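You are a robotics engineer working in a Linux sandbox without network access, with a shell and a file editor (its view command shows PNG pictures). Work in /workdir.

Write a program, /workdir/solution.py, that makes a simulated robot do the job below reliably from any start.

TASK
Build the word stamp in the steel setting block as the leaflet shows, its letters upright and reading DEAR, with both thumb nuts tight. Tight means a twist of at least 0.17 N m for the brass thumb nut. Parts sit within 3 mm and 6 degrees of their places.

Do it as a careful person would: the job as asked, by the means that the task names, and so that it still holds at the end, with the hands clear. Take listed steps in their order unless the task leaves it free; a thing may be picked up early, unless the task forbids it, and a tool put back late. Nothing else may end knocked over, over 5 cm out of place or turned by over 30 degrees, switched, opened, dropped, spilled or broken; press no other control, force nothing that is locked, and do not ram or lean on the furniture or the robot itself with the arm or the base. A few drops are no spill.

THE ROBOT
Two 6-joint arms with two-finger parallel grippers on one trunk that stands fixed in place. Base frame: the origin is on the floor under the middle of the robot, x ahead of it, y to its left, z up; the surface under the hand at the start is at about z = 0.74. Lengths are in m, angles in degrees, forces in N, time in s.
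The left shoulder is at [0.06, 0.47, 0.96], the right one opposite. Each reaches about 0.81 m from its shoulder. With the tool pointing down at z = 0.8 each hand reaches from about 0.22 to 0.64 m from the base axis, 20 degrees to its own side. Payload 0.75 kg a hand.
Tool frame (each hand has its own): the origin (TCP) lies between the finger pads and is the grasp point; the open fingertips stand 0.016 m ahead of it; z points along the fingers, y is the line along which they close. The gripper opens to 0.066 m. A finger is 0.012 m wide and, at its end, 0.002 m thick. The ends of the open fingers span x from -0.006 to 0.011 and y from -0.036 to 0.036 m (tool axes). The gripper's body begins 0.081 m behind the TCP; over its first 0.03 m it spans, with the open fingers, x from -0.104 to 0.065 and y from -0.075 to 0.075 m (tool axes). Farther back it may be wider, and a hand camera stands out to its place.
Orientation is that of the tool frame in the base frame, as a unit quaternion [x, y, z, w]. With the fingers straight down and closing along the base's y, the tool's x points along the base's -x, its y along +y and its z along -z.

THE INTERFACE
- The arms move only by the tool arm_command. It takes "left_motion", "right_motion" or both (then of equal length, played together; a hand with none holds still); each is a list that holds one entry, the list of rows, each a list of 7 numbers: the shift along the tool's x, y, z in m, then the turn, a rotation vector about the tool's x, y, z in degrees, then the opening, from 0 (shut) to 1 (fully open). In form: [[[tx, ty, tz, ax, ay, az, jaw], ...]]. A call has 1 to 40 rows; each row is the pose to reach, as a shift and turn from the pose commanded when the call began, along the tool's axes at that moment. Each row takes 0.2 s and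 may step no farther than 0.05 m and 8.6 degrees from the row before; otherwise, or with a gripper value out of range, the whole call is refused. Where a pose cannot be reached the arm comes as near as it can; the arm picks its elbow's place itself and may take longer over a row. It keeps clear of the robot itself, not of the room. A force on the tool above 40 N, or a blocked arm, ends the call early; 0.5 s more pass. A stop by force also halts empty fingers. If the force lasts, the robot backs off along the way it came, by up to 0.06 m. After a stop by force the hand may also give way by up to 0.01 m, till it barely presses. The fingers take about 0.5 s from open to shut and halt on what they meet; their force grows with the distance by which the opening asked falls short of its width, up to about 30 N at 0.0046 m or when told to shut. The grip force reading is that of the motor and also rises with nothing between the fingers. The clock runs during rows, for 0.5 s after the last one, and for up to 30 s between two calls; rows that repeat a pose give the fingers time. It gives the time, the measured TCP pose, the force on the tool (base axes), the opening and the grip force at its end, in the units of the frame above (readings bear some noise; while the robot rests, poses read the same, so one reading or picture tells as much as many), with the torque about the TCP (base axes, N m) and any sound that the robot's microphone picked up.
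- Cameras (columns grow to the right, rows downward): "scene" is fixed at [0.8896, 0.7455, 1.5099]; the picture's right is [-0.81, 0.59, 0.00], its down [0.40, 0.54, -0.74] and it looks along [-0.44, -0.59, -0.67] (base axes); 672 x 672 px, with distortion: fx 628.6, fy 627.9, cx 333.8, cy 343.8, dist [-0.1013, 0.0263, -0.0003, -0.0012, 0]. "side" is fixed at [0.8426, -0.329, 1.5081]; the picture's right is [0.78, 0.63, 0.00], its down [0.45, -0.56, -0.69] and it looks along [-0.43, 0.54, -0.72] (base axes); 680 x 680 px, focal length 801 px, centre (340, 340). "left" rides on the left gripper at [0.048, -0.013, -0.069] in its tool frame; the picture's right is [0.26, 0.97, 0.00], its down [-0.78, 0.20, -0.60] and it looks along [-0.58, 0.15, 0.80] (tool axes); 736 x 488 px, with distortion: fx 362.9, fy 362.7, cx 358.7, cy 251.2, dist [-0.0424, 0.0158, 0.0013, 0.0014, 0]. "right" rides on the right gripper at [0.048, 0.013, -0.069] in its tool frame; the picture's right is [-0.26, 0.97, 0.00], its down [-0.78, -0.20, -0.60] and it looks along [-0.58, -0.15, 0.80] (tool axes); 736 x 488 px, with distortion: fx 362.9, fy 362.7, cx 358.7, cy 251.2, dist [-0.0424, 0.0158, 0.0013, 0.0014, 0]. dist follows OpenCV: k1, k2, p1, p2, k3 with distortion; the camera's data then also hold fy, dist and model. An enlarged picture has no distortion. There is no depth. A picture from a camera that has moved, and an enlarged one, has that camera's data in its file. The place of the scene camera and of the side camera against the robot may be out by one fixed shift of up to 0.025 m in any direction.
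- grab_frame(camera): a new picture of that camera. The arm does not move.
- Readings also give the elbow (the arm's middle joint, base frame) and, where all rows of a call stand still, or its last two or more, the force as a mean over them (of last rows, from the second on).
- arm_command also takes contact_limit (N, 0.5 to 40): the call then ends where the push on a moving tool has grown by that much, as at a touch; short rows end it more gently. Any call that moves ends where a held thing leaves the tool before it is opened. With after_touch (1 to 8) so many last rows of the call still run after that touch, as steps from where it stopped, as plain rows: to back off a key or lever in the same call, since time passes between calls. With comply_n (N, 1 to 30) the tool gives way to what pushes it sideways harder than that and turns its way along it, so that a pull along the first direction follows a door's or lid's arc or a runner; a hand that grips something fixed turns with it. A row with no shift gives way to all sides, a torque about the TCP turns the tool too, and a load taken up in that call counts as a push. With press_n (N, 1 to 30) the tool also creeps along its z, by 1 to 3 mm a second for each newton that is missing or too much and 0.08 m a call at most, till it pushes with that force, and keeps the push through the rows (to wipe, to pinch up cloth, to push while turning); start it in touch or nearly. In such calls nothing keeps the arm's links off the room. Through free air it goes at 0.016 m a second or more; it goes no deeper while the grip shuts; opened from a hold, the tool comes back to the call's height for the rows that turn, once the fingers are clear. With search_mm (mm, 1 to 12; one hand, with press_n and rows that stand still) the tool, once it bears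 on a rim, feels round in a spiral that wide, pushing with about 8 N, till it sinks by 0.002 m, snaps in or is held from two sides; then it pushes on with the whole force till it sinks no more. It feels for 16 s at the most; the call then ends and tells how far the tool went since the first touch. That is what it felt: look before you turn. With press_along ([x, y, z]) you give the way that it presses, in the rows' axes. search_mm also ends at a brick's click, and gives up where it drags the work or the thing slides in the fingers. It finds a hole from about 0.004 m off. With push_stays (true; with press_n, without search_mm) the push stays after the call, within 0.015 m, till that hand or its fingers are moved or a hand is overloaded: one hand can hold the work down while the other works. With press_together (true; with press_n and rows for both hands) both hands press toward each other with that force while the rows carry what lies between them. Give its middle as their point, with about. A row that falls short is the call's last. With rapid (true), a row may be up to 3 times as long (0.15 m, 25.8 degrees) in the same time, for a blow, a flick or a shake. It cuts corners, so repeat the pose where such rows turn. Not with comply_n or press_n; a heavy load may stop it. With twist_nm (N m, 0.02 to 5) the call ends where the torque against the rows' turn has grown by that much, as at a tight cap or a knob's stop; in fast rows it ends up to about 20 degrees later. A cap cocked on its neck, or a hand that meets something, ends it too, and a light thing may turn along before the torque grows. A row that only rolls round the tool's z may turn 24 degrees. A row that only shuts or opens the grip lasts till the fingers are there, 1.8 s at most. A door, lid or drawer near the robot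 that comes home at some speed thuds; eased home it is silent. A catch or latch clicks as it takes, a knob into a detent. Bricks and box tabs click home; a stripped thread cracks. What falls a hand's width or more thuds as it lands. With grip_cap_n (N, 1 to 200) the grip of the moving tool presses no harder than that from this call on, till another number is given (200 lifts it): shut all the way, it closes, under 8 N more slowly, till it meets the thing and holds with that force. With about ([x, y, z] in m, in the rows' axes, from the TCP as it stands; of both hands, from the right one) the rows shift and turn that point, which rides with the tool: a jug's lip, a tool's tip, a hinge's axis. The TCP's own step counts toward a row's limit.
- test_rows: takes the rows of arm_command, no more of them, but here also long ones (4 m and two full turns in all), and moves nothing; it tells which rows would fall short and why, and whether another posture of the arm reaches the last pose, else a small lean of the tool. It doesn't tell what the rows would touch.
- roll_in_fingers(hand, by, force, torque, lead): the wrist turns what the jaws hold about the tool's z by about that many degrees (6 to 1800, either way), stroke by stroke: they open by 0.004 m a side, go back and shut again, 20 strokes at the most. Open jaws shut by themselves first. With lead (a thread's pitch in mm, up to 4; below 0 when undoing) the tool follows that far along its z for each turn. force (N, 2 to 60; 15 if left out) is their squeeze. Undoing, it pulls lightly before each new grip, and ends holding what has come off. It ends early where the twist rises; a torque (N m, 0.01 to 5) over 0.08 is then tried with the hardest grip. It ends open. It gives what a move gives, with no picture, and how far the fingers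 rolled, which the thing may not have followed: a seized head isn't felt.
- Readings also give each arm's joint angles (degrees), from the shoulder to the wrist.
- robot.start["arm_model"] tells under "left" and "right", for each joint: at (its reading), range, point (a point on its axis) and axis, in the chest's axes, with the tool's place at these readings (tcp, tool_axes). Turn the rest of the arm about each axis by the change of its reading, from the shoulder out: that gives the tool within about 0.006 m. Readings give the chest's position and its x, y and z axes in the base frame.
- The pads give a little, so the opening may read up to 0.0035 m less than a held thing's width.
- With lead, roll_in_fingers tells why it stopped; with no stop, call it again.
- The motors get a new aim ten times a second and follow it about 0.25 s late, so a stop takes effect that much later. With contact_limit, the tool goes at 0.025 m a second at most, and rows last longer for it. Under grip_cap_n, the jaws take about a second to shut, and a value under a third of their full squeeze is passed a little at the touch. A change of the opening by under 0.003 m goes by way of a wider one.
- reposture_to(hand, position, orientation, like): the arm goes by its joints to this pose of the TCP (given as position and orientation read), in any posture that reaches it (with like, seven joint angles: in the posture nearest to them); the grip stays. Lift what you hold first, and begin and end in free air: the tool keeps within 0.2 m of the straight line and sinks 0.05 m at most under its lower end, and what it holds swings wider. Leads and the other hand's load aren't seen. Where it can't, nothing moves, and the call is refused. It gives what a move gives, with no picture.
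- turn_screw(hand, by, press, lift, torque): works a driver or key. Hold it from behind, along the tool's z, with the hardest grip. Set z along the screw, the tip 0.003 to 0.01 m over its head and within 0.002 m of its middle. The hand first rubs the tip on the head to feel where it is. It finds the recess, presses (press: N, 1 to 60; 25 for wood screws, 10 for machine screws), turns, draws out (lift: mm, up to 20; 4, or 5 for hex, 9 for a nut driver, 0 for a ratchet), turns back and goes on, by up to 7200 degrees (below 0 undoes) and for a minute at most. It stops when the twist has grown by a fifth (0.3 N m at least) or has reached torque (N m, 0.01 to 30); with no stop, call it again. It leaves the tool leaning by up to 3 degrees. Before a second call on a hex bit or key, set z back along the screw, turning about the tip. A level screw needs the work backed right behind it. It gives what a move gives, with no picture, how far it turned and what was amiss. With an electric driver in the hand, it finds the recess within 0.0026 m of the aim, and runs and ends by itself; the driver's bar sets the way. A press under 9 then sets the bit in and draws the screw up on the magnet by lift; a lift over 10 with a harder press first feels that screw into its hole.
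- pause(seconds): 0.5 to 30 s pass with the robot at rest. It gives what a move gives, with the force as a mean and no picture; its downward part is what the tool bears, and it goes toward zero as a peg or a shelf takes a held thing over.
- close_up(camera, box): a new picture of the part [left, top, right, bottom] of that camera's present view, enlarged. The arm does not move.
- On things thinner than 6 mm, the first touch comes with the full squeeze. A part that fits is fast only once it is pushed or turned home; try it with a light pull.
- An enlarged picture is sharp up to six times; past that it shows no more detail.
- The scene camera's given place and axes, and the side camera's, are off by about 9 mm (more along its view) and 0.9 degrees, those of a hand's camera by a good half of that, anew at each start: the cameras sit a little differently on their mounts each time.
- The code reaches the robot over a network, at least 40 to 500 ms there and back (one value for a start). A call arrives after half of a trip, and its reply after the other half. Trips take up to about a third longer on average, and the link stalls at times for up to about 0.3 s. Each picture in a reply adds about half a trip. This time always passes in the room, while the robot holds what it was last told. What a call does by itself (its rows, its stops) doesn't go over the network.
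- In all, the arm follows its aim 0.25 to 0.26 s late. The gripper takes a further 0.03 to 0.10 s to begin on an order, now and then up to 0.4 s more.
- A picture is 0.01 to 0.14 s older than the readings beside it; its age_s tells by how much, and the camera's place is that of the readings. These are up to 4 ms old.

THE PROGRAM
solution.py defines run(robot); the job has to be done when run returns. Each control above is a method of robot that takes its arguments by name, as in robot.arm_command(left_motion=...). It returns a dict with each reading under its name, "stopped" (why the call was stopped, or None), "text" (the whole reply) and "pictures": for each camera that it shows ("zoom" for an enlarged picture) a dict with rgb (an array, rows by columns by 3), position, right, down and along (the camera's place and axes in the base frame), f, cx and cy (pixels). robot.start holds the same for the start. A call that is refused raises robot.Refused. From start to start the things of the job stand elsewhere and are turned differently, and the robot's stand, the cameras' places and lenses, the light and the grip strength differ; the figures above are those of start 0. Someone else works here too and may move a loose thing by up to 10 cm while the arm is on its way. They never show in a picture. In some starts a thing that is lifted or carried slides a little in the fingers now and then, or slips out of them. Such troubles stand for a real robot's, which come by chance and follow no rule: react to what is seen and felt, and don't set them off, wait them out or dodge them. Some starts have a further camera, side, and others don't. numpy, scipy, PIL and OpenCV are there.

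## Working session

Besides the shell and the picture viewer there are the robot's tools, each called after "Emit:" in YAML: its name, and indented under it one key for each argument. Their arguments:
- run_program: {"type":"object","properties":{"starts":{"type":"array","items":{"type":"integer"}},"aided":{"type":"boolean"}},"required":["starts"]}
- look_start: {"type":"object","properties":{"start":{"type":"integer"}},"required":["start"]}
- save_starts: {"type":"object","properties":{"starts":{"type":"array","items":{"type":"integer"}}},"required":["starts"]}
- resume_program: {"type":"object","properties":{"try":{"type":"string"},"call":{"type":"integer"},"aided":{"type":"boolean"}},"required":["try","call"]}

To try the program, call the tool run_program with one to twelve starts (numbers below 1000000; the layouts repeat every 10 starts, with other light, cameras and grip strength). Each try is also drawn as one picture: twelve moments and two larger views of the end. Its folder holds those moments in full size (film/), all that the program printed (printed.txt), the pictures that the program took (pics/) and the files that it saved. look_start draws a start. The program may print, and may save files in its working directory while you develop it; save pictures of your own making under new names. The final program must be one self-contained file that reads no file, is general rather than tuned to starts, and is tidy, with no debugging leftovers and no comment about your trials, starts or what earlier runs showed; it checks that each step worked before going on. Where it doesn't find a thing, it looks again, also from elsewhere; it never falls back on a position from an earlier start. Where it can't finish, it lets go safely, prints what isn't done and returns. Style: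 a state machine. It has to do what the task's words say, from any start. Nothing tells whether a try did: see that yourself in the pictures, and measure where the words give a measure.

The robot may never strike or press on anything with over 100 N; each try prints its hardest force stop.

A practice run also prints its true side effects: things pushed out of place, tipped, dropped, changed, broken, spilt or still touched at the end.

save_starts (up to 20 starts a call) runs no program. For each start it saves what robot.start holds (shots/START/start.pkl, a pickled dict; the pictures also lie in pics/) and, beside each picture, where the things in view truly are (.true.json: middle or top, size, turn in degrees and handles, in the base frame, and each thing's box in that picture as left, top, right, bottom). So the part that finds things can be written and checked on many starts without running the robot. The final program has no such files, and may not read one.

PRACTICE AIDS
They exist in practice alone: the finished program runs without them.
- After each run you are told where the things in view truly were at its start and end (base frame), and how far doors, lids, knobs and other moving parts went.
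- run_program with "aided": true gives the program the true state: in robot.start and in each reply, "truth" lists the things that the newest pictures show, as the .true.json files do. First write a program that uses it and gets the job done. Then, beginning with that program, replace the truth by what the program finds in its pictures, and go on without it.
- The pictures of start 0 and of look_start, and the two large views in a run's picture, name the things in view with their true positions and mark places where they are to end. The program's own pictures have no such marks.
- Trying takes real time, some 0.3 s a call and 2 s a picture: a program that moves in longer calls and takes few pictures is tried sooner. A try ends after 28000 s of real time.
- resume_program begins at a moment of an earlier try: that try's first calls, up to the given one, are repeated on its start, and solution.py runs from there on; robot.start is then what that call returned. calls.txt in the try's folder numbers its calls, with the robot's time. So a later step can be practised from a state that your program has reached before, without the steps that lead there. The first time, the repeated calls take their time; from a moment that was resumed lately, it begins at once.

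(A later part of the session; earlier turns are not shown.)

```bash
cd /workdir; cat src/d_*.py src/e_*.py
```

```text
# ---------------------------------------------------------------- the parts (mm)

WORD = 'DEAR'
PITCH, STUD_X = 21.5, 54.0
POCKET_FLOOR, FRAME_TOP, STUD_TIP = 10.0, 13.9, 50.0
LETTER_NECK, LETTER_TOP, PLATE_TOP, NUT_TOP = 17.0, 31.0, 9.7, 14.0
LETTER_SEAT = FRAME_TOP - LETTER_NECK
PLATE_SEAT = LETTER_SEAT + LETTER_TOP
NUT_SEAT = PLATE_SEAT + PLATE_TOP
NUT_WIDTH, THREAD_PITCH, THREAD_LENGTH = 25.0, 1.0, 6.0
FINGERTIP = 16.0
LEANS = (0, -10, 10, -20, 20, -30, 30, -40, 40)
FOOT_BAR = [(-6.7, -10.1), (6.7, -10.1), (6.7, -8.55), (-6.7, -8.55)]
GLYPHS = {
    'D': [[(-5.3, 7.8), (-5.3, -5.2), (0.8, -5.2), (2.6, -4.8), (4.2, -3.9), (5.9, -1.7), (6.4, 0.6), (6.2, 3.4),
           (5.0, 5.7), (3.8, 6.8), (1.9, 7.5), (-0.6, 7.8)],
          [(-2.6, 5.8), (-0.1, 5.8), (2.3, 5.0), (3.4, 3.7), (3.8, 1.3), (3.4, -1.0), (1.5, -2.9), (-0.7, -3.2),
           (-2.6, -3.2)]],
    'E': [[(-4.9, 7.8), (-4.9, -5.2), (5.9, -5.2), (5.9, -3.2), (-2.2, -3.2), (-2.2, 0.4), (4.9, 0.4), (4.9, 2.4),
           (-2.2, 2.4), (-2.2, 5.8), (5.5, 5.8), (5.5, 7.8)]],
    'A': [[(-1.5, 7.7), (-6.3, -5.3), (-3.6, -5.3), (-2.4, -2.0), (2.6, -2.0), (3.8, -5.3), (6.5, -5.3), (1.7, 7.7)],
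          [(0.1, 5.7), (2.0, 0.0), (-1.8, 0.0)]],
    'R': [[(-5.7, 7.7), (-5.7, -5.3), (-3.0, -5.3), (-3.0, -0.4), (0.3, -0.4), (3.4, -5.3), (6.3, -5.3), (2.9, 0.1),
           (4.9, 1.3), (5.7, 2.7), (5.7, 4.6), (5.0, 6.2), (4.0, 7.0), (2.0, 7.7)],
          [(-3.0, 5.6), (1.9, 5.5), (2.9, 4.5), (2.9, 2.9), (1.7, 1.8), (-3.0, 1.8)]],
}


class Look:
    """How to find one sort of part in one posture, and what room it takes.

    face: the height of its top face; spots: points on the part, by default on that face; paint(colours, which):
    whether the colours at those spots that show suit it; period: the turn after which it looks the same;
    grain (mm) and yaw_step: how finely to scan; faintest: the least answer of a scan that is followed up;
    hue(colours): which colours may be its own, for a part that is sought by them.
    """

    def __init__(self, shape, face, spots, paint, period, grain, yaw_step, faintest, hue=None):
        self.yaws, self.surest = np.arange(0, period, yaw_step), 0.5
        self.shape, self.face, self.paint, self.hue = shape, face, paint, hue
        self.spots = np.array([(*spot, face)[:3] for spot in spots]) * MM
        self.period, self.grain, self.yaw_step, self.faintest = period, grain, yaw_step, faintest
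        self.scan = scan_colours if hue else scan_edges
        self.corners = np.vstack([solid.points for solid in shape.solids])
        self.size = np.ptp(self.corners[:, :2], axis=0).max()
        self.bulk, self.berth = shape.solids, 0.0


def grey(colours, _):
    return np.median(np.ptp(colours, axis=1) / (colours.max(axis=1) + 25)) < 0.3


def reddish(colours):
    r, g, b = np.moveaxis(colours, -1, 0) + 5
    return (r > 1.3 * g) & (g - b < 0.15 * (r - b))


def red(colours, _):
    return reddish(colours).mean() > 0.6


def yellowish(colours):
    r, g, b = np.moveaxis(colours, -1, 0) + 5
    return (g - b > 0.55 * (r - b)) & (g < 1.12 * r) & (b < 0.92 * g)


def brass(colours, _):
    _, g, b = colours.T + 5
    inked = np.mean(g < 0.6 * np.percentile(g, 75)) > 0.1 and np.median(b / g) > 0.7
    return not inked and yellowish(colours).mean() > 0.6


def wall(axis, length, top, bevel, *faces):
    """A wall along axis between two faces (place, inward), whose inward faces are bevelled at the top."""
    section = [(at - inward * back, z) for at, inward in faces for back, z in ((0, 0), (0, top - 1.3), (bevel, top))]
    return hull([(end, across, z) if axis == 'x' else (across, end, z)
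                 for across, z in section for end in (-length / 2, length / 2)])


def block_look():
    lines = (rectangle(160, 62, 16) + rectangle(160, 62, 2.7) + uprights(160, 62, 2.7, 16) + rectangle(133.8, 41.4, 16)
             + rectangle(130.8, 38.8, POCKET_FLOOR) + rectangle(86, 22.8, POCKET_FLOOR))
    solids = [box(-80, 80, -31, 31, 0, POCKET_FLOOR)]
    for end in (-1, 1):
        solids += [wall('x', 160, 16, 1.3, (31 * end, 0), (19.4 * end, -end)),
                   wall('y', 62, 16, 1.5, (80 * end, 0), (65.4 * end, -end))]
    spots = itertools.product(range(-70, 71, 14), (-26, 26))
    return Look(Shape(lines, solids=solids), 16, spots, grey, 180, 2.5, 3, 0.13)


def frame_look():
    lines = rectangle(130, 38, FRAME_TOP) + rectangle(130, 38, 0) + uprights(130, 38, 0, FRAME_TOP)
    for slot in range(4):
        lines += rectangle(16.9, 18.7, FRAME_TOP - 1.3, (slot - 1.5) * PITCH)
    studs = (-STUD_X, STUD_X)
    solids = [wall('y', 38, FRAME_TOP, 0.9, (x - 2.3, -1), (x + 2.3, 1)) for x in (-PITCH, 0, PITCH)]
    for end in (-1, 1):
        solids += [wall('x', 130, FRAME_TOP, 0.9, (19 * end, 0), (9.35 * end, -end)),
                   wall('y', 38, FRAME_TOP, 0.9, (65 * end, 0), (40.7 * end, -end)),
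                   drum(STUD_X * end, (0, 3), (45, 3), (STUD_TIP, 1.2))]
    shape = Shape(lines, rods=[(x, 3, 16, 44) for x in studs], solids=solids)
    return Look(shape, FRAME_TOP, itertools.product(range(-60, 61, 12), (-15, 15)), grey, 180, 2.0, 3, 0.13)


def letter_look(letter):
    lines = (rectangle(19.6, 24, LETTER_TOP) + rectangle(20, 24, LETTER_NECK) + uprights(20, 24, LETTER_NECK, 30)
             + rectangle(16, 17.8, 2.3) + uprights(16, 17.8, 2.3, LETTER_NECK))
    strokes = GLYPHS[letter] + [FOOT_BAR]
    for stroke in strokes:
        lines += outline(stroke, LETTER_TOP)
    spots = list(itertools.product(np.arange(-8, 8.1, 1), np.arange(-10.3, 10, 1)))
    inked = np.array([sum(cv2.pointPolygonTest(np.float32(s), p, False) > 0 for s in strokes) % 2 for p in spots])

    def printed(colours, which):
        light = colours.mean(axis=1)
        return light.std() > 8 and inked[which].std() > 0 and np.corrcoef(light, inked[which])[0, 1] < -0.72

    solids = [box(-10, 10, -12, 12, LETTER_NECK, LETTER_TOP), box(-8, 8, -8.9, 8.9, 0, LETTER_NECK)]
    return Look(Shape(lines, solids=solids), LETTER_TOP, spots, printed, 360, 1.0, 12, 0.15)


def handle_look():
    lines = rectangle(130, 28, PLATE_TOP) + rectangle(130, 28, 0) + uprights(130, 28, 0, PLATE_TOP)
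    knob = drum(0, *[(43.8 + 13.2 * np.sin(a), 13.2 * np.cos(a)) for a in np.radians([-70, -35, 0, 35, 70])])
    shape = Shape(lines, rings=[(x, PLATE_TOP, 3.3) for x in (-STUD_X, STUD_X)], balls=[(43.8, 13.2)],
                  solids=[box(-65, 65, -14, 14, 0, PLATE_TOP), drum(0, (0, 10), (35, 8)), knob])
    return Look(shape, PLATE_TOP, itertools.product(range(-60, 61, 12), (-10, 10)), red, 180, 2.0, 3, 0.13)


def toppled_handle_look(upright):
    spots = [(x, -23.6, 28) for x in range(-60, 61, 12)] + [(x, y, 24) for x in (-5, 0, 5) for y in (10, 18)]
    return Look(Toppled(upright.shape, 91.3, 28.5, 13.5), 28, spots, red, 360, 8, 20, 0.04, reddish)


def nut_look():
    shape = Shape(rings=[(0, NUT_TOP, 11.95), (0, NUT_TOP, 3.35), (0, 4, 12.4)], rods=[(0, 12.5, 5, 13)],
                  solids=[drum(0, (4, 12.3), (NUT_TOP, 12.0))])
    spots = [(r * np.cos(a), r * np.sin(a)) for r in (6, 9.5) for a in np.radians(np.arange(0, 360, 30))]
    return Look(shape, NUT_TOP, spots, brass, 1, 1.0, 1, 0.2)


def toppled_nut_looks():
    """The nut on its rim and upside down, where the boss under its wheel shows."""
    shape = Shape(rings=[(0, NUT_TOP - 0.3, 12.3), (0, NUT_TOP, 3.35), (0, 4.3, 12.3), (0, 0, 5.9), (0, 0, 3.35)],
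                  rods=[(0, 12.5, 5, 13), (0, 6, 0.5, 3.5)],
                  solids=[drum(0, (4, 12.5), (NUT_TOP, 12.5)), drum(0, (0, 6), (4, 6))])
    rim = [(12.5 * np.sin(a), y, 12.5 + 12.5 * np.cos(a)) for a in np.radians(range(-45, 46, 10)) for y in (-3, 0, 3)]
    wheel = [(r * np.cos(a), r * np.sin(a)) for r in (9, 10.5) for a in np.radians(np.arange(0, 360, 30))]
    return (Look(Toppled(shape, 90, 9, 12.5), 25, rim, brass, 360, 2.5, 45, 0.15, yellowish),
            Look(Toppled(shape, 180, 9, 5), 10, wheel, brass, 1, 2.5, 1, 0.15, yellowish))


def leaflet_look():
    ends = (-200, 200)
    lines = rectangle(400, 194, 4) + [((x, -97, 4), (x, 54.6, 265)) for x in ends]
    board = hull([(x, y + back, z) for x in ends for y, z in ((-97, 4), (54.6, 265)) for back in (0, 2)])
    props = hull([(x, y, z) for x in (-135, 135) for y, z in ((-94, 4), (85, 4), (25, 205))])
    spots = itertools.product((-190, -175, -160, 160, 175, 190), range(-80, 90, 20))
    look = Look(Shape(lines, solids=[board, props, box(-200, 200, -97, 97, 0, 4)]), 4, spots, grey, 360, 4, 3, 0.05)
    look.yaws, look.surest, look.berth = np.arange(-120, -59, 3), 0.75, 4 * MM
    look.bulk = [hull([(x, y, z) for x in ends for y, z in ((-99, 0), (97, 0), (97, 4), (55, 266))])]
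    return look


def fingers_shape(opening):
    """The two fingers in the tool frame at this opening (m)."""
    lines, solids = [], []
    for sign in (-1, 1):
        def at(x, y, z):
            return x, sign * (opening / MM / 2 - 0.15 + y), z

        front, outer, back = at(9, 0, 16), at(9, 1.7, 16), at(-0.9, 0, 16)
        lines += [(front, outer), (front, back), (outer, at(17.5, 18.1, -24)), (back, at(-14.5, 3.7, -24))]
        waist = [at(x, y, -34) for x in (19.6, -18) for y in (4.6, 22.3)]
        root = [at(x, y, z) for x in (29, -27) for y in (6, 27) for z in (-47, -62)]
        solids += [hull([front, outer, back, at(-0.9, 1.7, 16)] + waist), hull(waist + root)]
    return Shape(lines, solids=solids)


class Hold:
    """A way to grip a part: the fingertips reach deep mm past the point at, with this turn and lean.

    That point lies aside mm along the tool's x, where the pads are. Only a final hold will do for
    putting the part into its seat. A part that is set down is let go in the pose tipped on its spot.
    """

    def __init__(self, at, deep, yaw, lean, width, cost=0.0, final=True, aside=1.2):
        self.tool = (shift(*np.multiply(at, MM)) @ turn('z', yaw) @ turn('y', 180 + lean)
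                     @ shift(-aside * MM, 0, (deep - FINGERTIP) * MM))
        self.width, self.cost, self.final, self.tipped = width * MM, cost, final, np.eye(4)


def righting_holds(look, at, deep, width, ways, spins=(0,)):
    """Holds across x that tip a toppled part till it settles into its next better posture.

    Each way is the lean to take it with, the angle to tip it by, and a cost.
    """
    holds = []
    for (lean, angle, cost), sign, spin in itertools.product(ways, (1, -1), spins):
        hold = Hold(at, deep, spin + 90 * sign, lean * sign, width, cost, final=False, aside=4.0)
        tipped = turn('x', angle) @ turn('z', -spin) @ shift(*np.multiply(at, -MM))
        hold.tipped = shift(z=-apply(tipped, look.corners)[:, 2].min()) @ tipped
        holds.append(hold)
    return holds


def fetching_holds(at, deep, width, yaws):
    """Holds that only bring a toppled part from where it can't be righted to where it can."""
    return [Hold(at, deep, yaw, lean, width, 10.0, final=False, aside=4.0) for yaw in yaws for lean in LEANS]


class Part:
    """A thing of the job.

    mouth: how far (mm) over its seat it first meets what it goes into; play: how loosely it sits there;
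    toppled: its look and holds in the postures that it may fall into, the better ones first.
    """

    def __init__(self, name, look, holds=(), mouth=0.0, play=None, toppled=()):
        self.name, self.mouth, self.play = name, mouth * MM, play
        self.postures = [(look, holds), *toppled]
        self.assume(0)

    def assume(self, posture):
        self.posture = posture
        self.look, self.holds = self.postures[posture]

    def __repr__(self):
        return self.name


def make_handle():
    look = handle_look()
    holds = [Hold((x, 0, 6), 3.5, yaw, lean, 28) for x, yaw in ((-18, 0), (18, 180)) for lean in LEANS]
    side, knob = toppled_handle_look(look), ((0, 15.3, 13.2), 5.5, 26.4)
    ways = [(lean, angle, (90 - angle) / 20) for lean in (10, 20, 30, 40) for angle in (70, 80, 88)]
    on_side = righting_holds(side, *knob, ways) + fetching_holds(*knob, (90, 270))
    for x in (-26, 26):
        on_side += fetching_holds((x, -23.6, 20), 8.0, PLATE_TOP, (0, 180))
    return Part('handle', look, holds, STUD_TIP - PLATE_SEAT, spread((0.2, 0.2, 0.15), (0.15, 0.1, 0.2)),
                [(side, on_side)])


def make_nuts():
    look, (rim, inverted), yaws = nut_look(), toppled_nut_looks(), range(0, 360, 30)
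    # The first lean brings the wrist's middle over the stud, so that screwing moves the wrist's joints alone.
    holds = [Hold((0, 0, 10), 5.3, yaw, lean, NUT_WIDTH, final=abs(lean) < 2, aside=4.0)
             for yaw in yaws for lean in (-1.07, -12, 12, -22, 22, -32, 32, -40, 40)]
    wheel = (0, 0, 12.5), 5.0, NUT_WIDTH
    ways = [(lean, angle, (65 - angle) / 25) for lean in (0, 10, 20, 30, 40) for angle in (40, 50, 65)]
    on_rim = (righting_holds(rim, *wheel, ways) + fetching_holds(*wheel, (90, 270))
              + fetching_holds((0, -2, 13), 5.0, NUT_TOP, (0, 180)))
    wheel = (0, 0, 7.5), 2.5, NUT_WIDTH
    ways = [(38, 80, 0.0), (42, 80, 0.0), (42, 86, 0.0)]
    upside_down = righting_holds(inverted, *wheel, ways, yaws) + fetching_holds(*wheel, yaws)
    return [Part(name + ' nut', look, holds, STUD_TIP - NUT_SEAT, spread((0.15, 0.15, 0.4), 0.5),
                 [(rim, on_rim), (inverted, upside_down)]) for name in ('first', 'second')]


def make_parts():
    """The block, the frame, the handle, the letters in their order, the two nuts and the leaflet."""
    frame = Part('frame', frame_look(),
                 [Hold((x, 0, 10), 2.5, yaw, lean, 38, abs(x) / 25)
                  for x in (0, -20, 20) for yaw in (0, 180) for lean in LEANS],
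                 16 - POCKET_FLOOR, spread((0.25, 0.25, 0.1), (0.1, 0.05, 0.2)))
    letter_holds = [Hold((0, 0, 24), 4.5, yaw, lean, 20 if yaw % 180 else 24, final=not yaw % 180, aside=3.2)
                    for yaw in (0, 90, 180, 270) for lean in LEANS + (-35, 35, -45, 45)]
    letters = [Part('letter ' + letter, letter_look(letter), letter_holds, FRAME_TOP - LETTER_SEAT,
                    spread((0.3, 0.3, 0.15), (0.5, 0.5, 1.5))) for letter in WORD]
    return [Part('setting block', block_look()), frame, make_handle(), *letters, *make_nuts(),
            Part('leaflet', leaflet_look())]


# ---------------------------------------------------------------- what is known

TABLE_Z = 0.74
TABLE = 'table'
JOINT_DOUBT = np.array([0.7, 0.6, 0.6, 3.0, 3.0, 4.5])
STAND_DOUBT = spread((5, 5, 3), (0.35, 0.35, 0))
MOUNT_DOUBT, WANDER = spread(5, 0.45), spread(0.5, 0.12)
ON_TABLE, PERCHED = spread((40, 40, 0.1), (0.1, 0.1, 20)), spread((40, 40, 6), (12, 12, 20))


class Belief:
    """A Kalman filter over the arms' stands and joint offsets, the hand cameras' mounts and the parts' poses.

    Each arm also has a small pose error, its wander, that fades as the arm moves on. A part rests on
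    the table, on another part or in a hand (named by its side), and its pose is kept relative to that.
    """

    def __init__(self, parts):
        keys = list(itertools.product(SIDES, ('stand', 'joints', 'mount', 'wander'))) + [TABLE] + list(parts)
        self.slot = {key: slice(6 * i, 6 * i + 6) for i, key in enumerate(keys)}
        self.x = np.zeros(6 * len(keys))
        self.cov = np.zeros((len(self.x), len(self.x)))
        self.support, self.base, self.joints = {}, {}, {}
        self.reset(TABLE, spread((0, 0, 2), 0))
        for side in SIDES:
            self.reset((side, 'stand'), STAND_DOUBT)
            self.reset((side, 'joints'), np.diag(np.radians(JOINT_DOUBT) ** 2))
            self.reset((side, 'wander'), WANDER)

    def copy(self):
        twin = copy.copy(self)
        for name in ('x', 'cov', 'support', 'base', 'joints'):
            setattr(twin, name, getattr(self, name).copy())
        return twin

    def reset(self, key, cov):
        slot = self.slot[key]
        self.x[slot] = self.cov[slot] = self.cov[:, slot] = 0
        self.cov[slot, slot] = cov

    def loosen(self, key, cov):
        self.cov[self.slot[key], self.slot[key]] += cov

    def seat(self, part, support, place, cov):
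        """From now on the part rests on support, at place in its frame."""
        self.support[part], self.base[part] = support, place
        self.reset(part, cov)

    def forget(self, part):
        self.support.pop(part, None)

    def knows(self, part):
        return part == TABLE or part in SIDES or (part in self.support and self.knows(self.support[part]))

    def stack(self, part):
        """The part and all that it rests on, from the table up."""
        return self.stack(self.support[part]) + [part] if part in self.support else []

    def nudge(self, part, place, cov):
        """The part has been moved to this pose in the base frame, give or take cov."""
        self.base[part] = inv(self.place(self.support[part])) @ place @ inv(pose_of(self.x[self.slot[part]]))
        self.loosen(part, cov)

    def arm_at(self, side, q):
        """Takes note of an arm's joint readings."""
        if side in self.joints:
            way = step_of(inv(tool_at(SIDES[side], self.joints[side])) @ tool_at(SIDES[side], q))
            kept = np.exp(-(np.linalg.norm(way[:3]) + 0.1 * np.linalg.norm(way[3:])) / 0.15)
            slot = self.slot[side, 'wander']
            self.x[slot] *= kept
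            self.cov[slot] *= kept
            self.cov[:, slot] *= kept
            self.cov[slot, slot] += WANDER * (1 - kept ** 2)
        self.joints[side] = q

    def stand(self, side):
        shoulder = shift(*shoulder_of(SIDES[side]))
        return shoulder @ pose_of(self.x[self.slot[side, 'stand']]) @ inv(shoulder)

    def tool(self, side, q):
        """Where the tool truly is at joint readings q."""
        tool = self.stand(side) @ tool_at(SIDES[side], q + np.degrees(self.x[self.slot[side, 'joints']]))
        wander = self.x[self.slot[side, 'wander']]
        return pose(rotation(wander[3:]) @ tool[:3, :3], tool[:3, 3] + wander[:3])

    def readings_for(self, side, tool):
        """The joint readings at which the tool truly has this pose."""
        wander = self.x[self.slot[side, 'wander']]
        plain = inv(self.stand(side)) @ pose(rotation(-wander[3:]) @ tool[:3, :3], tool[:3, 3] - wander[:3])
        return joints_for(SIDES[side], plain) - np.degrees(self.x[self.slot[side, 'joints']])

    def locate(self, key):
        """The pose in the base frame of a hand, a camera, the table or a part, and its rates by the state."""
        if key in SIDES:
            place = self.tool(key, self.joints[key])
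            rates, carry = np.zeros((6, len(self.x))), adjoint(shift(*place[:3, 3]))
            true_q = self.joints[key] + np.degrees(self.x[self.slot[key, 'joints']])
            rates[:, self.slot[key, 'stand']] = adjoint(shift(*shoulder_of(SIDES[key])))
            rates[:, self.slot[key, 'joints']] = carry @ jacobian(SIDES[key], true_q)
            rates[:, self.slot[key, 'wander']] = carry
            return place, rates
        if key == TABLE:
            under, rates = shift(z=TABLE_Z), np.zeros((6, len(self.x)))
        else:
            under, rates = self.locate(self.support[key])
            under = under @ self.base[key]
        step = self.x[self.slot[key]]
        rates[:, self.slot[key]] = adjoint(under @ shift(*step[:3]))
        return under @ pose_of(step), rates

    def place(self, key):
        return self.locate(key)[0]

    def between(self, a, b):
        """The pose of b in the frame of a, and the rates of its small moves in its own frame."""
        (first, first_rates), (second, second_rates) = self.locate(a), self.locate(b)
        return inv(first) @ second, adjoint(inv(second)) @ (second_rates - first_rates)

    def expect(self, a, b):
        place, rates = self.between(a, b)
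        return place, rates @ self.cov @ rates.T

    def learn(self, camera, key, sight, size):
        """Takes in a sight of a thing of this size; tells how surprising it was (chi squared)."""
        eye = inv(sight.place)[:3, 3]
        floor = spread(0.1, np.degrees(0.2 * MM / size))
        floor[:3, :3] += np.outer(eye, eye) * (0.12 * MM / size) ** 2
        soften = np.linalg.inv(np.eye(6) + sight.info @ floor)
        info, pull = soften @ sight.info, soften @ sight.pull
        prior = self.x.copy()
        for _ in range(4):
            place, rates = self.between(camera, key)
            off = step_of(inv(sight.place) @ place) + rates @ (prior - self.x)
            cov = rates @ self.cov @ rates.T
            share = np.linalg.inv(np.eye(6) + info @ cov)
            ask = share @ (pull - info @ off)
            self.x = prior + self.cov @ rates.T @ ask
        gain = self.cov @ rates.T
        self.cov = self.cov - gain @ share @ info @ gain.T
        self.cov = (self.cov + self.cov.T) / 2
        return ask @ (cov + np.linalg.inv(info + np.eye(6))) @ ask
```

```bash
cd /workdir; cat src/f_*.py
```

```text
# ---------------------------------------------------------------- looking

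ZONE = (0.22, 0.6), (-0.3, 0.42)
CELL = 2 * MM


def around(at, radius):
    return (at[0] - radius, at[0] + radius), (at[1] - radius, at[1] + radius)


class Eyes:
    """Reads the hand cameras' pictures into the belief."""

    def __init__(self, parts):
        self.parts = parts
        self.belief = Belief(parts)
        self.picture = self.side = self.camera = self.fingers = None
        xs, ys = np.meshgrid(*(np.arange(low, high, CELL) for low, high in ZONE))
        self.cells = np.dstack([xs, ys, np.full(xs.shape, TABLE_Z)])
        self.bare = np.zeros(self.cells.shape[:2], bool)
        self.decoys = []

    def show(self, side, picture, q, opening):
        """Makes this picture, taken at joint readings q, the one that is looked at."""
        self.picture, self.side, self.camera = picture, side, (side, 'mount')
        self.fingers = fingers_shape(opening)
        self.belief.arm_at(side, q)
        if self.camera not in self.belief.support:
            self.belief.seat(self.camera, side, inv(tool_at(SIDES[side], q)) @ picture.given, MOUNT_DOUBT)

    def screens(self, belief, but=()):
        """What may hide edges in the picture: the fingers and the known parts."""
        back = inv(belief.place(self.camera))
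        bodies = [(self.fingers.solids, back @ belief.place(self.side), 0.8 * MM)]
        return bodies + [(part.look.shape.solids, back @ belief.place(part), 0.5 * MM)
                         for part in self.parts if part not in but and belief.knows(part)]

    def riders(self, part):
        """The part and all that rests on it."""
        return [part] + [other for other in self.parts if part in self.belief.stack(other)[:-1]]

    def gauge_fingers(self):
        """Finds the empty fingers in the picture, which tells how the camera sits on the hand."""
        place, cov = self.belief.expect(self.camera, self.side)
        cov = cov + spread(0.3, 0.1)
        sight = Sight(self.picture, self.fingers, place, cov, hunt(self.picture, self.fingers, place, cov, []), [])
        if sight.score < 0.5:
            return False
        self.belief.learn(self.camera, self.side, sight, 0.05)
        return True

    def sight(self, belief, part, slack, pinned=False, least=0.3):
        """The part as seen near where the belief has it, give or take slack; None if it isn't there."""
        place, cov = belief.expect(self.camera, part)
        cov = cov + slack + spread(0.2, 0.2)
        cloud = cov
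        if pinned:
            ray = unit(inv(place)[:3, 3])
            pin = np.diag([0, 0, 0, 0, 0, np.radians(part.look.yaw_step) ** -2])
            pin[:3, :3] = (np.eye(3) - np.outer(ray, ray)) / (1.2 * part.look.grain * MM) ** 2
            cloud = np.linalg.inv(np.linalg.inv(cov) + pin)
        shape, others = part.look.shape, self.screens(belief, [part])
        sight = Sight(self.picture, shape, place, cov, hunt(self.picture, shape, place, cloud, others), others)
        if not pinned:
            unmoved = Sight(self.picture, shape, place, cov, place, others)
            if unmoved.score + unmoved.weakest / 2 + 0.1 > sight.score + sight.weakest / 2:
                sight = unmoved
        if sight.score < part.look.surest or self.share(belief, part, sight.place) < least:
            return None
        if belief.support[part] in SIDES:
            return sight
        # A long part that has moved lengthwise still shows its long edges in their places, but no others.
        moved = np.abs(step_of(inv(place) @ sight.place))
        still = not pinned and moved[:2].max() < 1.5 * MM and np.degrees(moved[5]) < 1.5
        if sight.weakest < (0.45 if still else 0.62) * sight.score:
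            return None
        plain = not pinned and (sight.score > 0.8 or not (slack.any() or belief.support[part] == TABLE))
        return sight if plain or self.painted(part.look, sight.place, others) else None

    def share(self, belief, part, place):
        """How much of a part shows at this pose in the picture, leaving aside what it carries."""
        edges = Edges(self.picture, part.look.shape, place, self.screens(belief, self.riders(part)), 1)
        return edges.count / max(edges.possible, 1)

    def painted(self, look, place, others):
        spots = apply(place, look.spots)
        pixels = self.picture.pixels(spots)
        which = self.picture.inside(pixels) & unhidden(spots, others + [(look.shape.solids, place, -0.3 * MM)])
        return which.mean() > 0.15 and look.paint(self.picture.sample(pixels[which][None])[0], which)

    def agrees(self, part, sight):
        """Takes in a sight if it suits the belief; tells whether it did."""
        trial = self.belief.copy()
        suits = trial.learn(self.camera, part, sight, part.look.size) < 20
        if suits:
            self.belief = trial
        return suits

    def confirm(self, part, least=0.3):
        """Whether the part shows where it is believed to be, which sharpens the belief."""
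        sight = self.sight(self.belief, part, spread(0, 0), least=least)
        return bool(sight) and self.agrees(part, sight)

    def track(self, part, slack, least=0.3):
        """Updates a part that may have moved by about slack; tells whether it was seen."""
        sight = self.sight(self.belief, part, slack, least=least)
        if not sight or self.agrees(part, sight):
            return bool(sight)
        if sight.weakest < 0.6 and self.belief.support[part] == TABLE:
            return False
        self.belief.loosen(part, slack)
        self.belief.learn(self.camera, part, sight, part.look.size)
        return True

    def in_view(self, part):
        """Whether most of the part would show in the picture, were it where it is believed to be."""
        return self.share(self.belief, part, self.belief.between(self.camera, part)[0]) > 0.6

    def doubt(self, part, side, tool):
        """How roughly (m) one picture from this tool pose would place a part that stands level."""
        back = inv(tool @ self.belief.between(side, (side, 'mount'))[0])
        bodies = [(self.fingers.solids, back @ tool, 2 * MM)]
        for other in self.parts:
            if other is not part and self.belief.knows(other):
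                held = self.belief.support[other] == side
                place = tool @ self.belief.between(side, other)[0] if held else self.belief.place(other)
                bodies.append((other.look.shape.solids, back @ place, 2 * MM))
        place = back @ self.belief.place(part)
        edges = Edges(self.picture, part.look.shape, place, bodies, 1)
        if edges.count < 8:
            return np.inf
        rates = edges.rates(place)[0][:, [0, 1, 5]] / (1, 1, 0.06)
        hidden = max(0.0, 0.25 - edges.count / edges.possible)
        return np.sqrt(np.trace(np.linalg.inv(rates.T @ rates + np.eye(3)))) + 0.01 * hidden

    def fits(self, part, bounds, tries, height, prior):
        """The places where a part may be in its present posture, each as (rank, posture, belief, sight)."""
        camera, table = self.belief.place(self.camera), self.belief.place(TABLE)
        others, level = self.screens(self.belief, self.riders(part)), inv(camera) @ table @ shift(z=height)
        for guess in part.look.scan(self.picture, part.look, level, bounds, others, tries):
            trial = self.belief.copy()
            trial.seat(part, TABLE, inv(table) @ camera @ self.same_way(part, guess), prior)
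            sight = not self.taken(trial, part) and self.sight(trial, part, spread(0, 0), pinned=True)
            if sight and sight.score > 0.62 and sight.weakest > 0.75 * (len(self.riders(part)) > 1):
                yield sight.weakest * sight.extent ** 0.3, part.posture, trial, sight

    def find(self, part, bounds, tries=3, height=0.0, prior=ON_TABLE, any_posture=False):
        """Seeks a part at this height over the table, within bounds (x and y ranges); tells whether it was seen."""
        found = [(0.0, part.posture, None, None)]
        for posture in range(len(part.postures)) if any_posture else [part.posture]:
            part.assume(posture)
            found += self.fits(part, bounds, tries, height, prior)
        _, posture, trial, sight = max(found, key=lambda each: each[0])
        part.assume(posture)
        if sight and not (self.belief.support.get(part) == TABLE and self.agrees(part, sight)):
            trial.learn(self.camera, part, sight, part.look.size)
            self.belief = trial
        return bool(sight)

    def find_at(self, part, support, place, prior):
        """Seeks a part near this place on a support; tells whether it was seen."""
        trial = self.belief.copy()
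        trial.seat(part, support, place, prior)
        sight = self.sight(trial, part, spread(0, 0), least=0.5)
        if sight and sight.score > 0.7 and self.painted(part.look, sight.place, self.screens(trial, [part])):
            trial.learn(self.camera, part, sight, part.look.size)
            self.belief = trial
        return self.belief is trial

    def taken(self, trial, part):
        """Whether another part, or a thing that was mistaken for one, is known to stand where the trial has this one."""
        core = apply(trial.place(part), (0, 0, 7 * MM))
        return any(np.linalg.norm(core[:2] - at) < 0.02 for at in self.decoys) or any(
            solid.distance(apply(inv(trial.place(other)), core)) < 4 * MM
            for other in self.parts if other not in self.riders(part) and trial.knows(other)
            for solid in other.look.bulk)

    def same_way(self, part, place):
        """Of the poses in the picture at which a part looks as at place, the one nearest to its believed turn."""
        if not self.belief.knows(part):
            return place
        turned = yaw_of(inv(place) @ self.belief.between(self.camera, part)[0])
        return place @ turn('z', turned - wrap(turned, part.look.period))

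    def map_table(self):
        """Notes which of the table's cells in view are bare: of even colour, or taken only by the job's parts."""
        points = apply(inv(self.belief.place(self.camera)), self.cells)
        pixels, ranges = self.picture.pixels(points), np.linalg.norm(points, axis=2)
        seen = self.picture.inside(pixels, 6) & (points[..., 2] > 0.5 * ranges)
        fingers, *parts = [(solids, place, 5 * MM) for solids, place, _ in self.screens(self.belief, self.parts[-1:])]
        seen[seen] = unhidden(points[seen], [fingers])
        if seen.any():
            blur = 0.6 * CELL * self.picture.f[0] / np.median(ranges[seen])
            flat = self.picture.sample(pixels, cv2.GaussianBlur(self.picture.rgb, (0, 0), blur))
            light, dark = cv2.dilate(flat, None), cv2.erode(flat, None)
            even = (light - dark).max(axis=2) < 0.18 * (25 + light.max(axis=2))
            self.bare[seen] = even[seen] | ~unhidden(points[seen], parts)

    def at_cells(self, grid, points):
        """The values of a grid over the table's cells under these points."""
        columns, rows = np.rint((points[:, :2] - self.cells[0, 0, :2]) / CELL).astype(int).T
        return grid[rows.clip(0, len(grid) - 1), columns.clip(0, grid.shape[1] - 1)]
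```

```bash
cd /workdir; cat src/j_*.py
```

```text
# ---------------------------------------------------------------- the job

VIEWS = [('left', (0.28, 0.19, 1.04), -15), ('left', (0.27, 0.05, 1.02), -15), ('left', (0.36, 0.1, 1.0), 60),
         ('right', (0.27, -0.08, 1.0), 15), ('right', (0.36, -0.03, 0.98), -50), ('right', (0.33, -0.16, 0.95), 15),
         ('left', (0.28, -0.02, 0.97), -15), ('left', (0.33, 0.02, 0.95), 0), ('left', (0.31, 0.17, 0.95), 0)]
CLOSE_VIEWS = [(0.47, y) for y in (0.28, 0.14, 0.0, -0.14)] + [(0.33, y) for y in (-0.22, -0.06, 0.1, 0.26)]
VIEW_YAWS = (0, 70, -70, 140, -140)
MOST_TRIES, MOST_TROUBLES = 14, 25


class State(enum.Enum):
    RISE, SURVEY, CHOOSE, PICK, SET_DOWN, INSERT, VERIFY, DRAW, SCREW, INSPECT, RECOVER, RETREAT, END = range(13)


class Work(enum.Enum):
    PLACE, RUN_DOWN, SNUG, TIGHTEN = 'put in place', 'run down', 'made snug', 'tightened'


class Job:
    """The state machine. Each state is the method of its name, which returns the next state."""

    def __init__(self, robot):
        self.parts = make_parts()
        self.block, self.frame, self.handle, *self.letters, first, second, self.leaflet = self.parts
        self.nuts = [first, second]
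        self.hands = Hands(robot, self.parts)
        self.eyes = self.hands.eyes
        # One nut alone would lever the plate up, so both go down before either is tightened.
        self.steps = [(part, Work.PLACE) for part in [self.frame] + self.letters + [self.handle]] + [
            (first, Work.PLACE), (first, Work.RUN_DOWN), (second, Work.PLACE), (second, Work.SNUG),
            (first, Work.TIGHTEN), (second, Work.TIGHTEN)]
        self.move = self.way = self.reading = None
        self.drawn = np.zeros(3)
        self.tries = self.misses = self.troubles = self.draws = self.rounds = 0

    @property
    def belief(self):
        return self.hands.belief

    def run(self, state=State.RISE):
        while state is not State.END:
            try:
                state = getattr(self, state.name.lower())()
            except Trouble as trouble:
                print(f'{state.name.lower()}: {trouble}')
                self.troubles += 1
                if state in (State.PICK, State.SET_DOWN, State.INSERT, State.DRAW):
                    self.move.hold.cost += 0.5
                over = self.troubles - MOST_TROUBLES
                state = State.RECOVER if over < 0 else State.RETREAT if over < 3 else State.END
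        for part, work in self.steps:
            print(f'Not done: the {part} is not {work.value}.')

    def step_done(self):
        part, work = self.steps.pop(0)
        self.tries = 0
        print(f'The {part} is {work.value}.')

    def rise(self):
        self.hands.rise()
        return State.SURVEY

    # ---- finding the parts

    def missing(self):
        return [part for part in [self.leaflet] + self.parts[:-1]
                if part in self.hands.lost or part not in self.belief.support]

    def views_of(self, at, height, yaws):
        """The hands and tool poses that show a place from this height, looking along those of yaws that can be had."""
        for yaw in yaws:
            room, tool = self.hands.room(), hanging((*at[:2], height), yaw) @ shift(0.6 * (height - TABLE_Z))
            sides = [side for side in SIDES if room.arm_cost(side, tool) < 1]
            if sides and room.finger_gap(tool, FULL_OPENING) > 0.012:
                yield min(sides, key=lambda side: side in self.hands.parked), tool

    def views(self):
        """Where to look from: round the places where parts were lost, over the whole table, then closer up."""
        for part, at in list(self.hands.lost.items()):
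            yield from itertools.takewhile(lambda _: part in self.hands.lost, self.views_of(at, 0.93, VIEW_YAWS))
        for side, at, yaw in VIEWS:
            yield side, hanging(at, yaw)
        for at in CLOSE_VIEWS:
            yield from itertools.islice(self.views_of(at, 0.9, np.roll(VIEW_YAWS, -self.troubles)), 1)

    def search(self, part):
        """Seeks a part in the last picture; a lost one may have toppled, or come to rest in its seat or on the block."""
        lost = part in self.hands.lost
        if part is self.leaflet:
            return self.eyes.find(part, ((0.25, 0.55), (0.3, 0.8)), 8)
        if self.belief.knows(part) and self.eyes.track(part, STANDING):
            return True
        if self.move and self.move.part is part and self.move.support != TABLE and self.belief.knows(self.move.support):
            if self.eyes.find_at(part, self.move.support, self.move.place, ASKEW):
                return True
        if self.eyes.find(part, ZONE, any_posture=lost):
            return True
        if not lost or part is self.block:
            return False
        near = around(self.belief.place(self.block)[:, 3], 0.1)
        return any(self.eyes.find(part, near, 3, height, PERCHED) for height in (0.013, 0.024, 0.038))

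    def examine(self, part):
        """Makes sure of a part that may have toppled, and of its posture, by a closer look from the side."""
        place = self.belief.between(TABLE, part)[0]
        if len(part.postures) == 1 or place[2, 3] > 5 * MM:
            return True
        yaws = [yaw_of(place) + off + half for off in (0, 25, -25, 50, -50) for half in (0, 180)]
        views = list(itertools.islice(self.views_of(place[:, 3], 0.86, yaws), 2))
        for side, tool in views:
            self.hands.travel(side, tool)
            self.hands.look(side)
            self.hands.confirm_all(but=[part])
            if self.eyes.find(part, around(place[:, 3], 0.015), 1, any_posture=True):
                return True
        if views:
            self.eyes.decoys.append(place[:2, 3])
            self.hands.forget(part)
        return not views

    def survey(self):
        least, self.eyes.decoys = 0 if self.eyes.bare.any() else 5, []
        for count, (side, tool) in enumerate(self.views()):
            if count >= least and not self.missing():
                break
            self.hands.travel(side, tool)
            self.hands.look(side)
            for part in self.hands.confirm_all(but=self.missing()):
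                if part is not self.block:
                    self.hands.lose(part)
            found = [part for part in self.missing() if self.search(part)]
            self.eyes.map_table()
            for part in found:
                if part in self.hands.lost and self.examine(part):
                    del self.hands.lost[part]
        return State.CHOOSE

    # ---- choosing the next move

    def seats(self, part):
        """What a part goes on, and its places there."""
        if part is self.frame:
            return self.block, [shift(z=POCKET_FLOOR * MM) @ turn('z', yaw) for yaw in (0, 180)]
        if part is self.handle:
            return self.frame, [shift(z=PLATE_SEAT * MM) @ turn('z', yaw) for yaw in (0, 180)]
        if part in self.letters:
            slot = self.letters.index(part)
            if slot == 0:
                self.reading = turn('z', 180 * (self.belief.place(self.frame)[1, 0] > 0))
            return self.frame, [self.reading @ shift((slot - 1.5) * PITCH * MM, 0, LETTER_SEAT * MM)]
        taken = [self.end_of(nut) for nut in self.nuts if (nut, Work.PLACE) not in self.steps]
        return self.frame, [shift(end * STUD_X * MM, 0, NUT_SEAT * MM) @ turn('z', yaw)
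                            for end in (-1, 1) if end not in taken for yaw in range(0, 360, 45)]

    def end_of(self, nut):
        return np.sign(self.belief.between(self.frame, nut)[0][0, 3])

    def picks(self, part):
        if self.belief.support[part] in SIDES:
            return [(0.0, self.move.side, self.move.hold)]
        return holds_on(self.hands.room([part]), part)

    def draw_needed(self):
        """Plans to draw the block nearer, by its frame, if a stud is too far off for a hand to turn its nut well."""
        room = self.hands.room(self.eyes.riders(self.block))
        if self.draws > 3 or stud_stretch(room, self.belief.place(self.block)) < STEADY_REACH + 7 * MM:
            return False
        near = self.hands.room([self.frame])
        picks = holds_on(near, self.frame)
        sides = [side for side in SIDES if any(side in pick for pick in picks)]
        if not sides:
            return False
        side, self.way = plan_draw(self.eyes, room, self.block, sides, self.drawn)
        end = shift(*self.way) @ self.belief.place(self.frame)
        hold = cheapest_at(near, [pick for pick in picks if side in pick], end, LEAVE_GAP)[2]
        if not (hold and self.way.any()):
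            return False
        self.move = Move(self.frame, side, hold, self.block, self.belief.between(self.block, self.frame)[0])
        return True

    def choose(self):
        if not self.steps:
            return State.INSPECT
        part, work = self.steps[0]
        self.tries += 1
        if self.tries > MOST_TRIES:
            return State.RETREAT
        absent = [each for each in self.missing() if each in (part, self.block, self.leaflet)]
        if absent:
            self.tries += 4
            raise Trouble(f'not found: {absent}')
        seat = self.seat_of(part)
        if seat is None and work is not Work.PLACE:
            self.steps.insert(0, (part, Work.PLACE))
            return State.CHOOSE
        if seat is not None and work is Work.PLACE:
            self.belief.seat(part, self.seats(part)[0], seat, part.play)
            self.step_done()
            return State.CHOOSE
        held = self.belief.support[part] in SIDES
        if part is not self.frame and not held and self.draw_needed():
            return State.DRAW
        room = self.hands.room(self.eyes.riders(part))
        spots = free_spots(self.eyes, room, part)
        if part.posture:
            move = plan_setting_down(room, part, self.picks(part), spots)
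        elif work is Work.PLACE:
            move = plan_move(room, part, self.picks(part), *self.seats(part), spots, self.misses * held)
        else:
            move = plan_screwing(room, part, self.frame, shift(*seat[:2, 3], NUT_SEAT * MM))
        if move is None:
            raise Trouble(f'there is no way to get at the {part}')
        self.move = move
        if work is not Work.PLACE:
            return State.SCREW
        return self.carry() if held else State.PICK

    # ---- handling

    def carry(self):
        return State.SET_DOWN if self.move.support == TABLE else State.INSERT

    def pick(self):
        if not self.hands.reach(self.move):
            return State.CHOOSE
        self.hands.grasp(self.move)
        self.misses = 0
        return self.carry()

    def set_down(self):
        if self.hands.set_down(self.move) and self.move.part.posture:
            self.hands.lose(self.move.part)
            return State.SURVEY
        return State.CHOOSE

    def insert(self):
        move, hands = self.move, self.hands
        hands.travel(move.side, hands.vantage(move))
        hands.check_held(move)
        if not hands.sight_anew(move.side, move.support, least=0.15):
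            return State.CHOOSE
        hands.travel(move.side, hands.over_goal(move, move.part.mouth + 0.025))
        depth = (THREAD_LENGTH * (move.part in self.nuts) + 3) * MM
        # Feeling round with a long part that is half in would drag the block, so those are aimed anew first.
        if not hands.insert(move, depth, 0 if move.part in (self.frame, self.handle) and self.misses < 2 else 2):
            print(f'The {move.part} did not go in.')
            self.misses += 1
            hands.withdraw(move.side)
            return State.CHOOSE
        if move.part in self.nuts:
            hands.start_thread(move)
        else:
            self.belief.seat(move.part, move.support, move.place, move.part.play)
        hands.let_go(move)
        return State.VERIFY

    def seat_of(self, part):
        """The seat that a part is believed to be in, or None. That of a nut is as high as the nut is on its stud."""
        if not self.belief.knows(part) or self.belief.support[part] in SIDES:
            return None
        if part in self.nuts:
            x, y, z = self.belief.between(self.frame, part)[0][:3, 3] / MM
            threaded = np.hypot(abs(x) - STUD_X, y) < 2.5 and -2 < z - NUT_SEAT < THREAD_LENGTH + 2.5
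            return shift(np.sign(x) * STUD_X * MM, 0, z * MM) if threaded else None
        support, seats = self.seats(part)
        for seat in seats:
            off = np.abs(step_of(inv(seat) @ self.belief.between(support, part)[0]))
            if off[:3].max() < 2.4 * MM and np.degrees(off[3:].max()) < 4.5:
                return seat
        return None

    def verify(self):
        part, side = self.move.part, self.move.side
        self.hands.look(side)
        for below in self.belief.stack(part)[:-1]:
            self.hands.track(below)
        if not self.eyes.track(part, ASKEW):
            self.hands.lose(part)
            raise Trouble(f'the {part} is not where it was left')
        return State.CHOOSE

    def draw(self):
        if self.hands.reach(self.move):
            start = self.belief.place(self.block)
            self.draws, self.drawn = self.draws + 1, self.drawn + self.way
            self.hands.draw(self.move, self.way)
            self.hands.sight_anew(self.move.side, self.frame)
            self.drawn += (self.belief.place(self.block) - start)[:3, 3] - self.way
        return State.CHOOSE

    def screw(self):
        move, hands, (nut, work) = self.move, self.hands, self.steps[0]
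        self.belief.seat(nut, self.frame, raised(move.place, hands.height(move)), nut.play)
        if not hands.reach(move):
            return State.CHOOSE
        hands.run_down(move)
        loose = 0 if work is Work.RUN_DOWN else hands.tighten(move, TIGHT if work is Work.TIGHTEN else SNUG)
        hands.let_go(move)
        self.step_done()
        # A nut that still had some way to go has pressed the plate down, which may have eased the other one.
        if not self.steps and loose > 25 and self.rounds < 3:
            self.rounds += 1
            self.steps = [(other, Work.TIGHTEN) for other in self.nuts if other is not nut]
        return State.CHOOSE

    # ---- ending

    def inspect(self):
        self.hands.sight_anew(self.move.side, self.move.part)
        for part in [self.handle] + self.nuts:
            if not self.eyes.confirm(part):
                self.eyes.track(part, ASKEW)
            if self.seat_of(part) is None:
                self.steps.append((part, Work.PLACE))
        return State.RETREAT

    def recover(self):
        for side in SIDES:
            if side not in self.hands.parked:
                self.hands.back_off(side)
        return State.SURVEY

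    def retreat(self):
        for side in SIDES:
            part = self.hands.held(side)
            if part:
                room = self.hands.room()
                move = plan_setting_down(room, part, self.picks(part), free_spots(self.eyes, room, part))
                if not (move and self.hands.set_down(move)):
                    raise Trouble(f'there is no room to set the {part} down')
            self.hands.park(side)
        return State.END


def run(robot):
    Job(robot).run()
```

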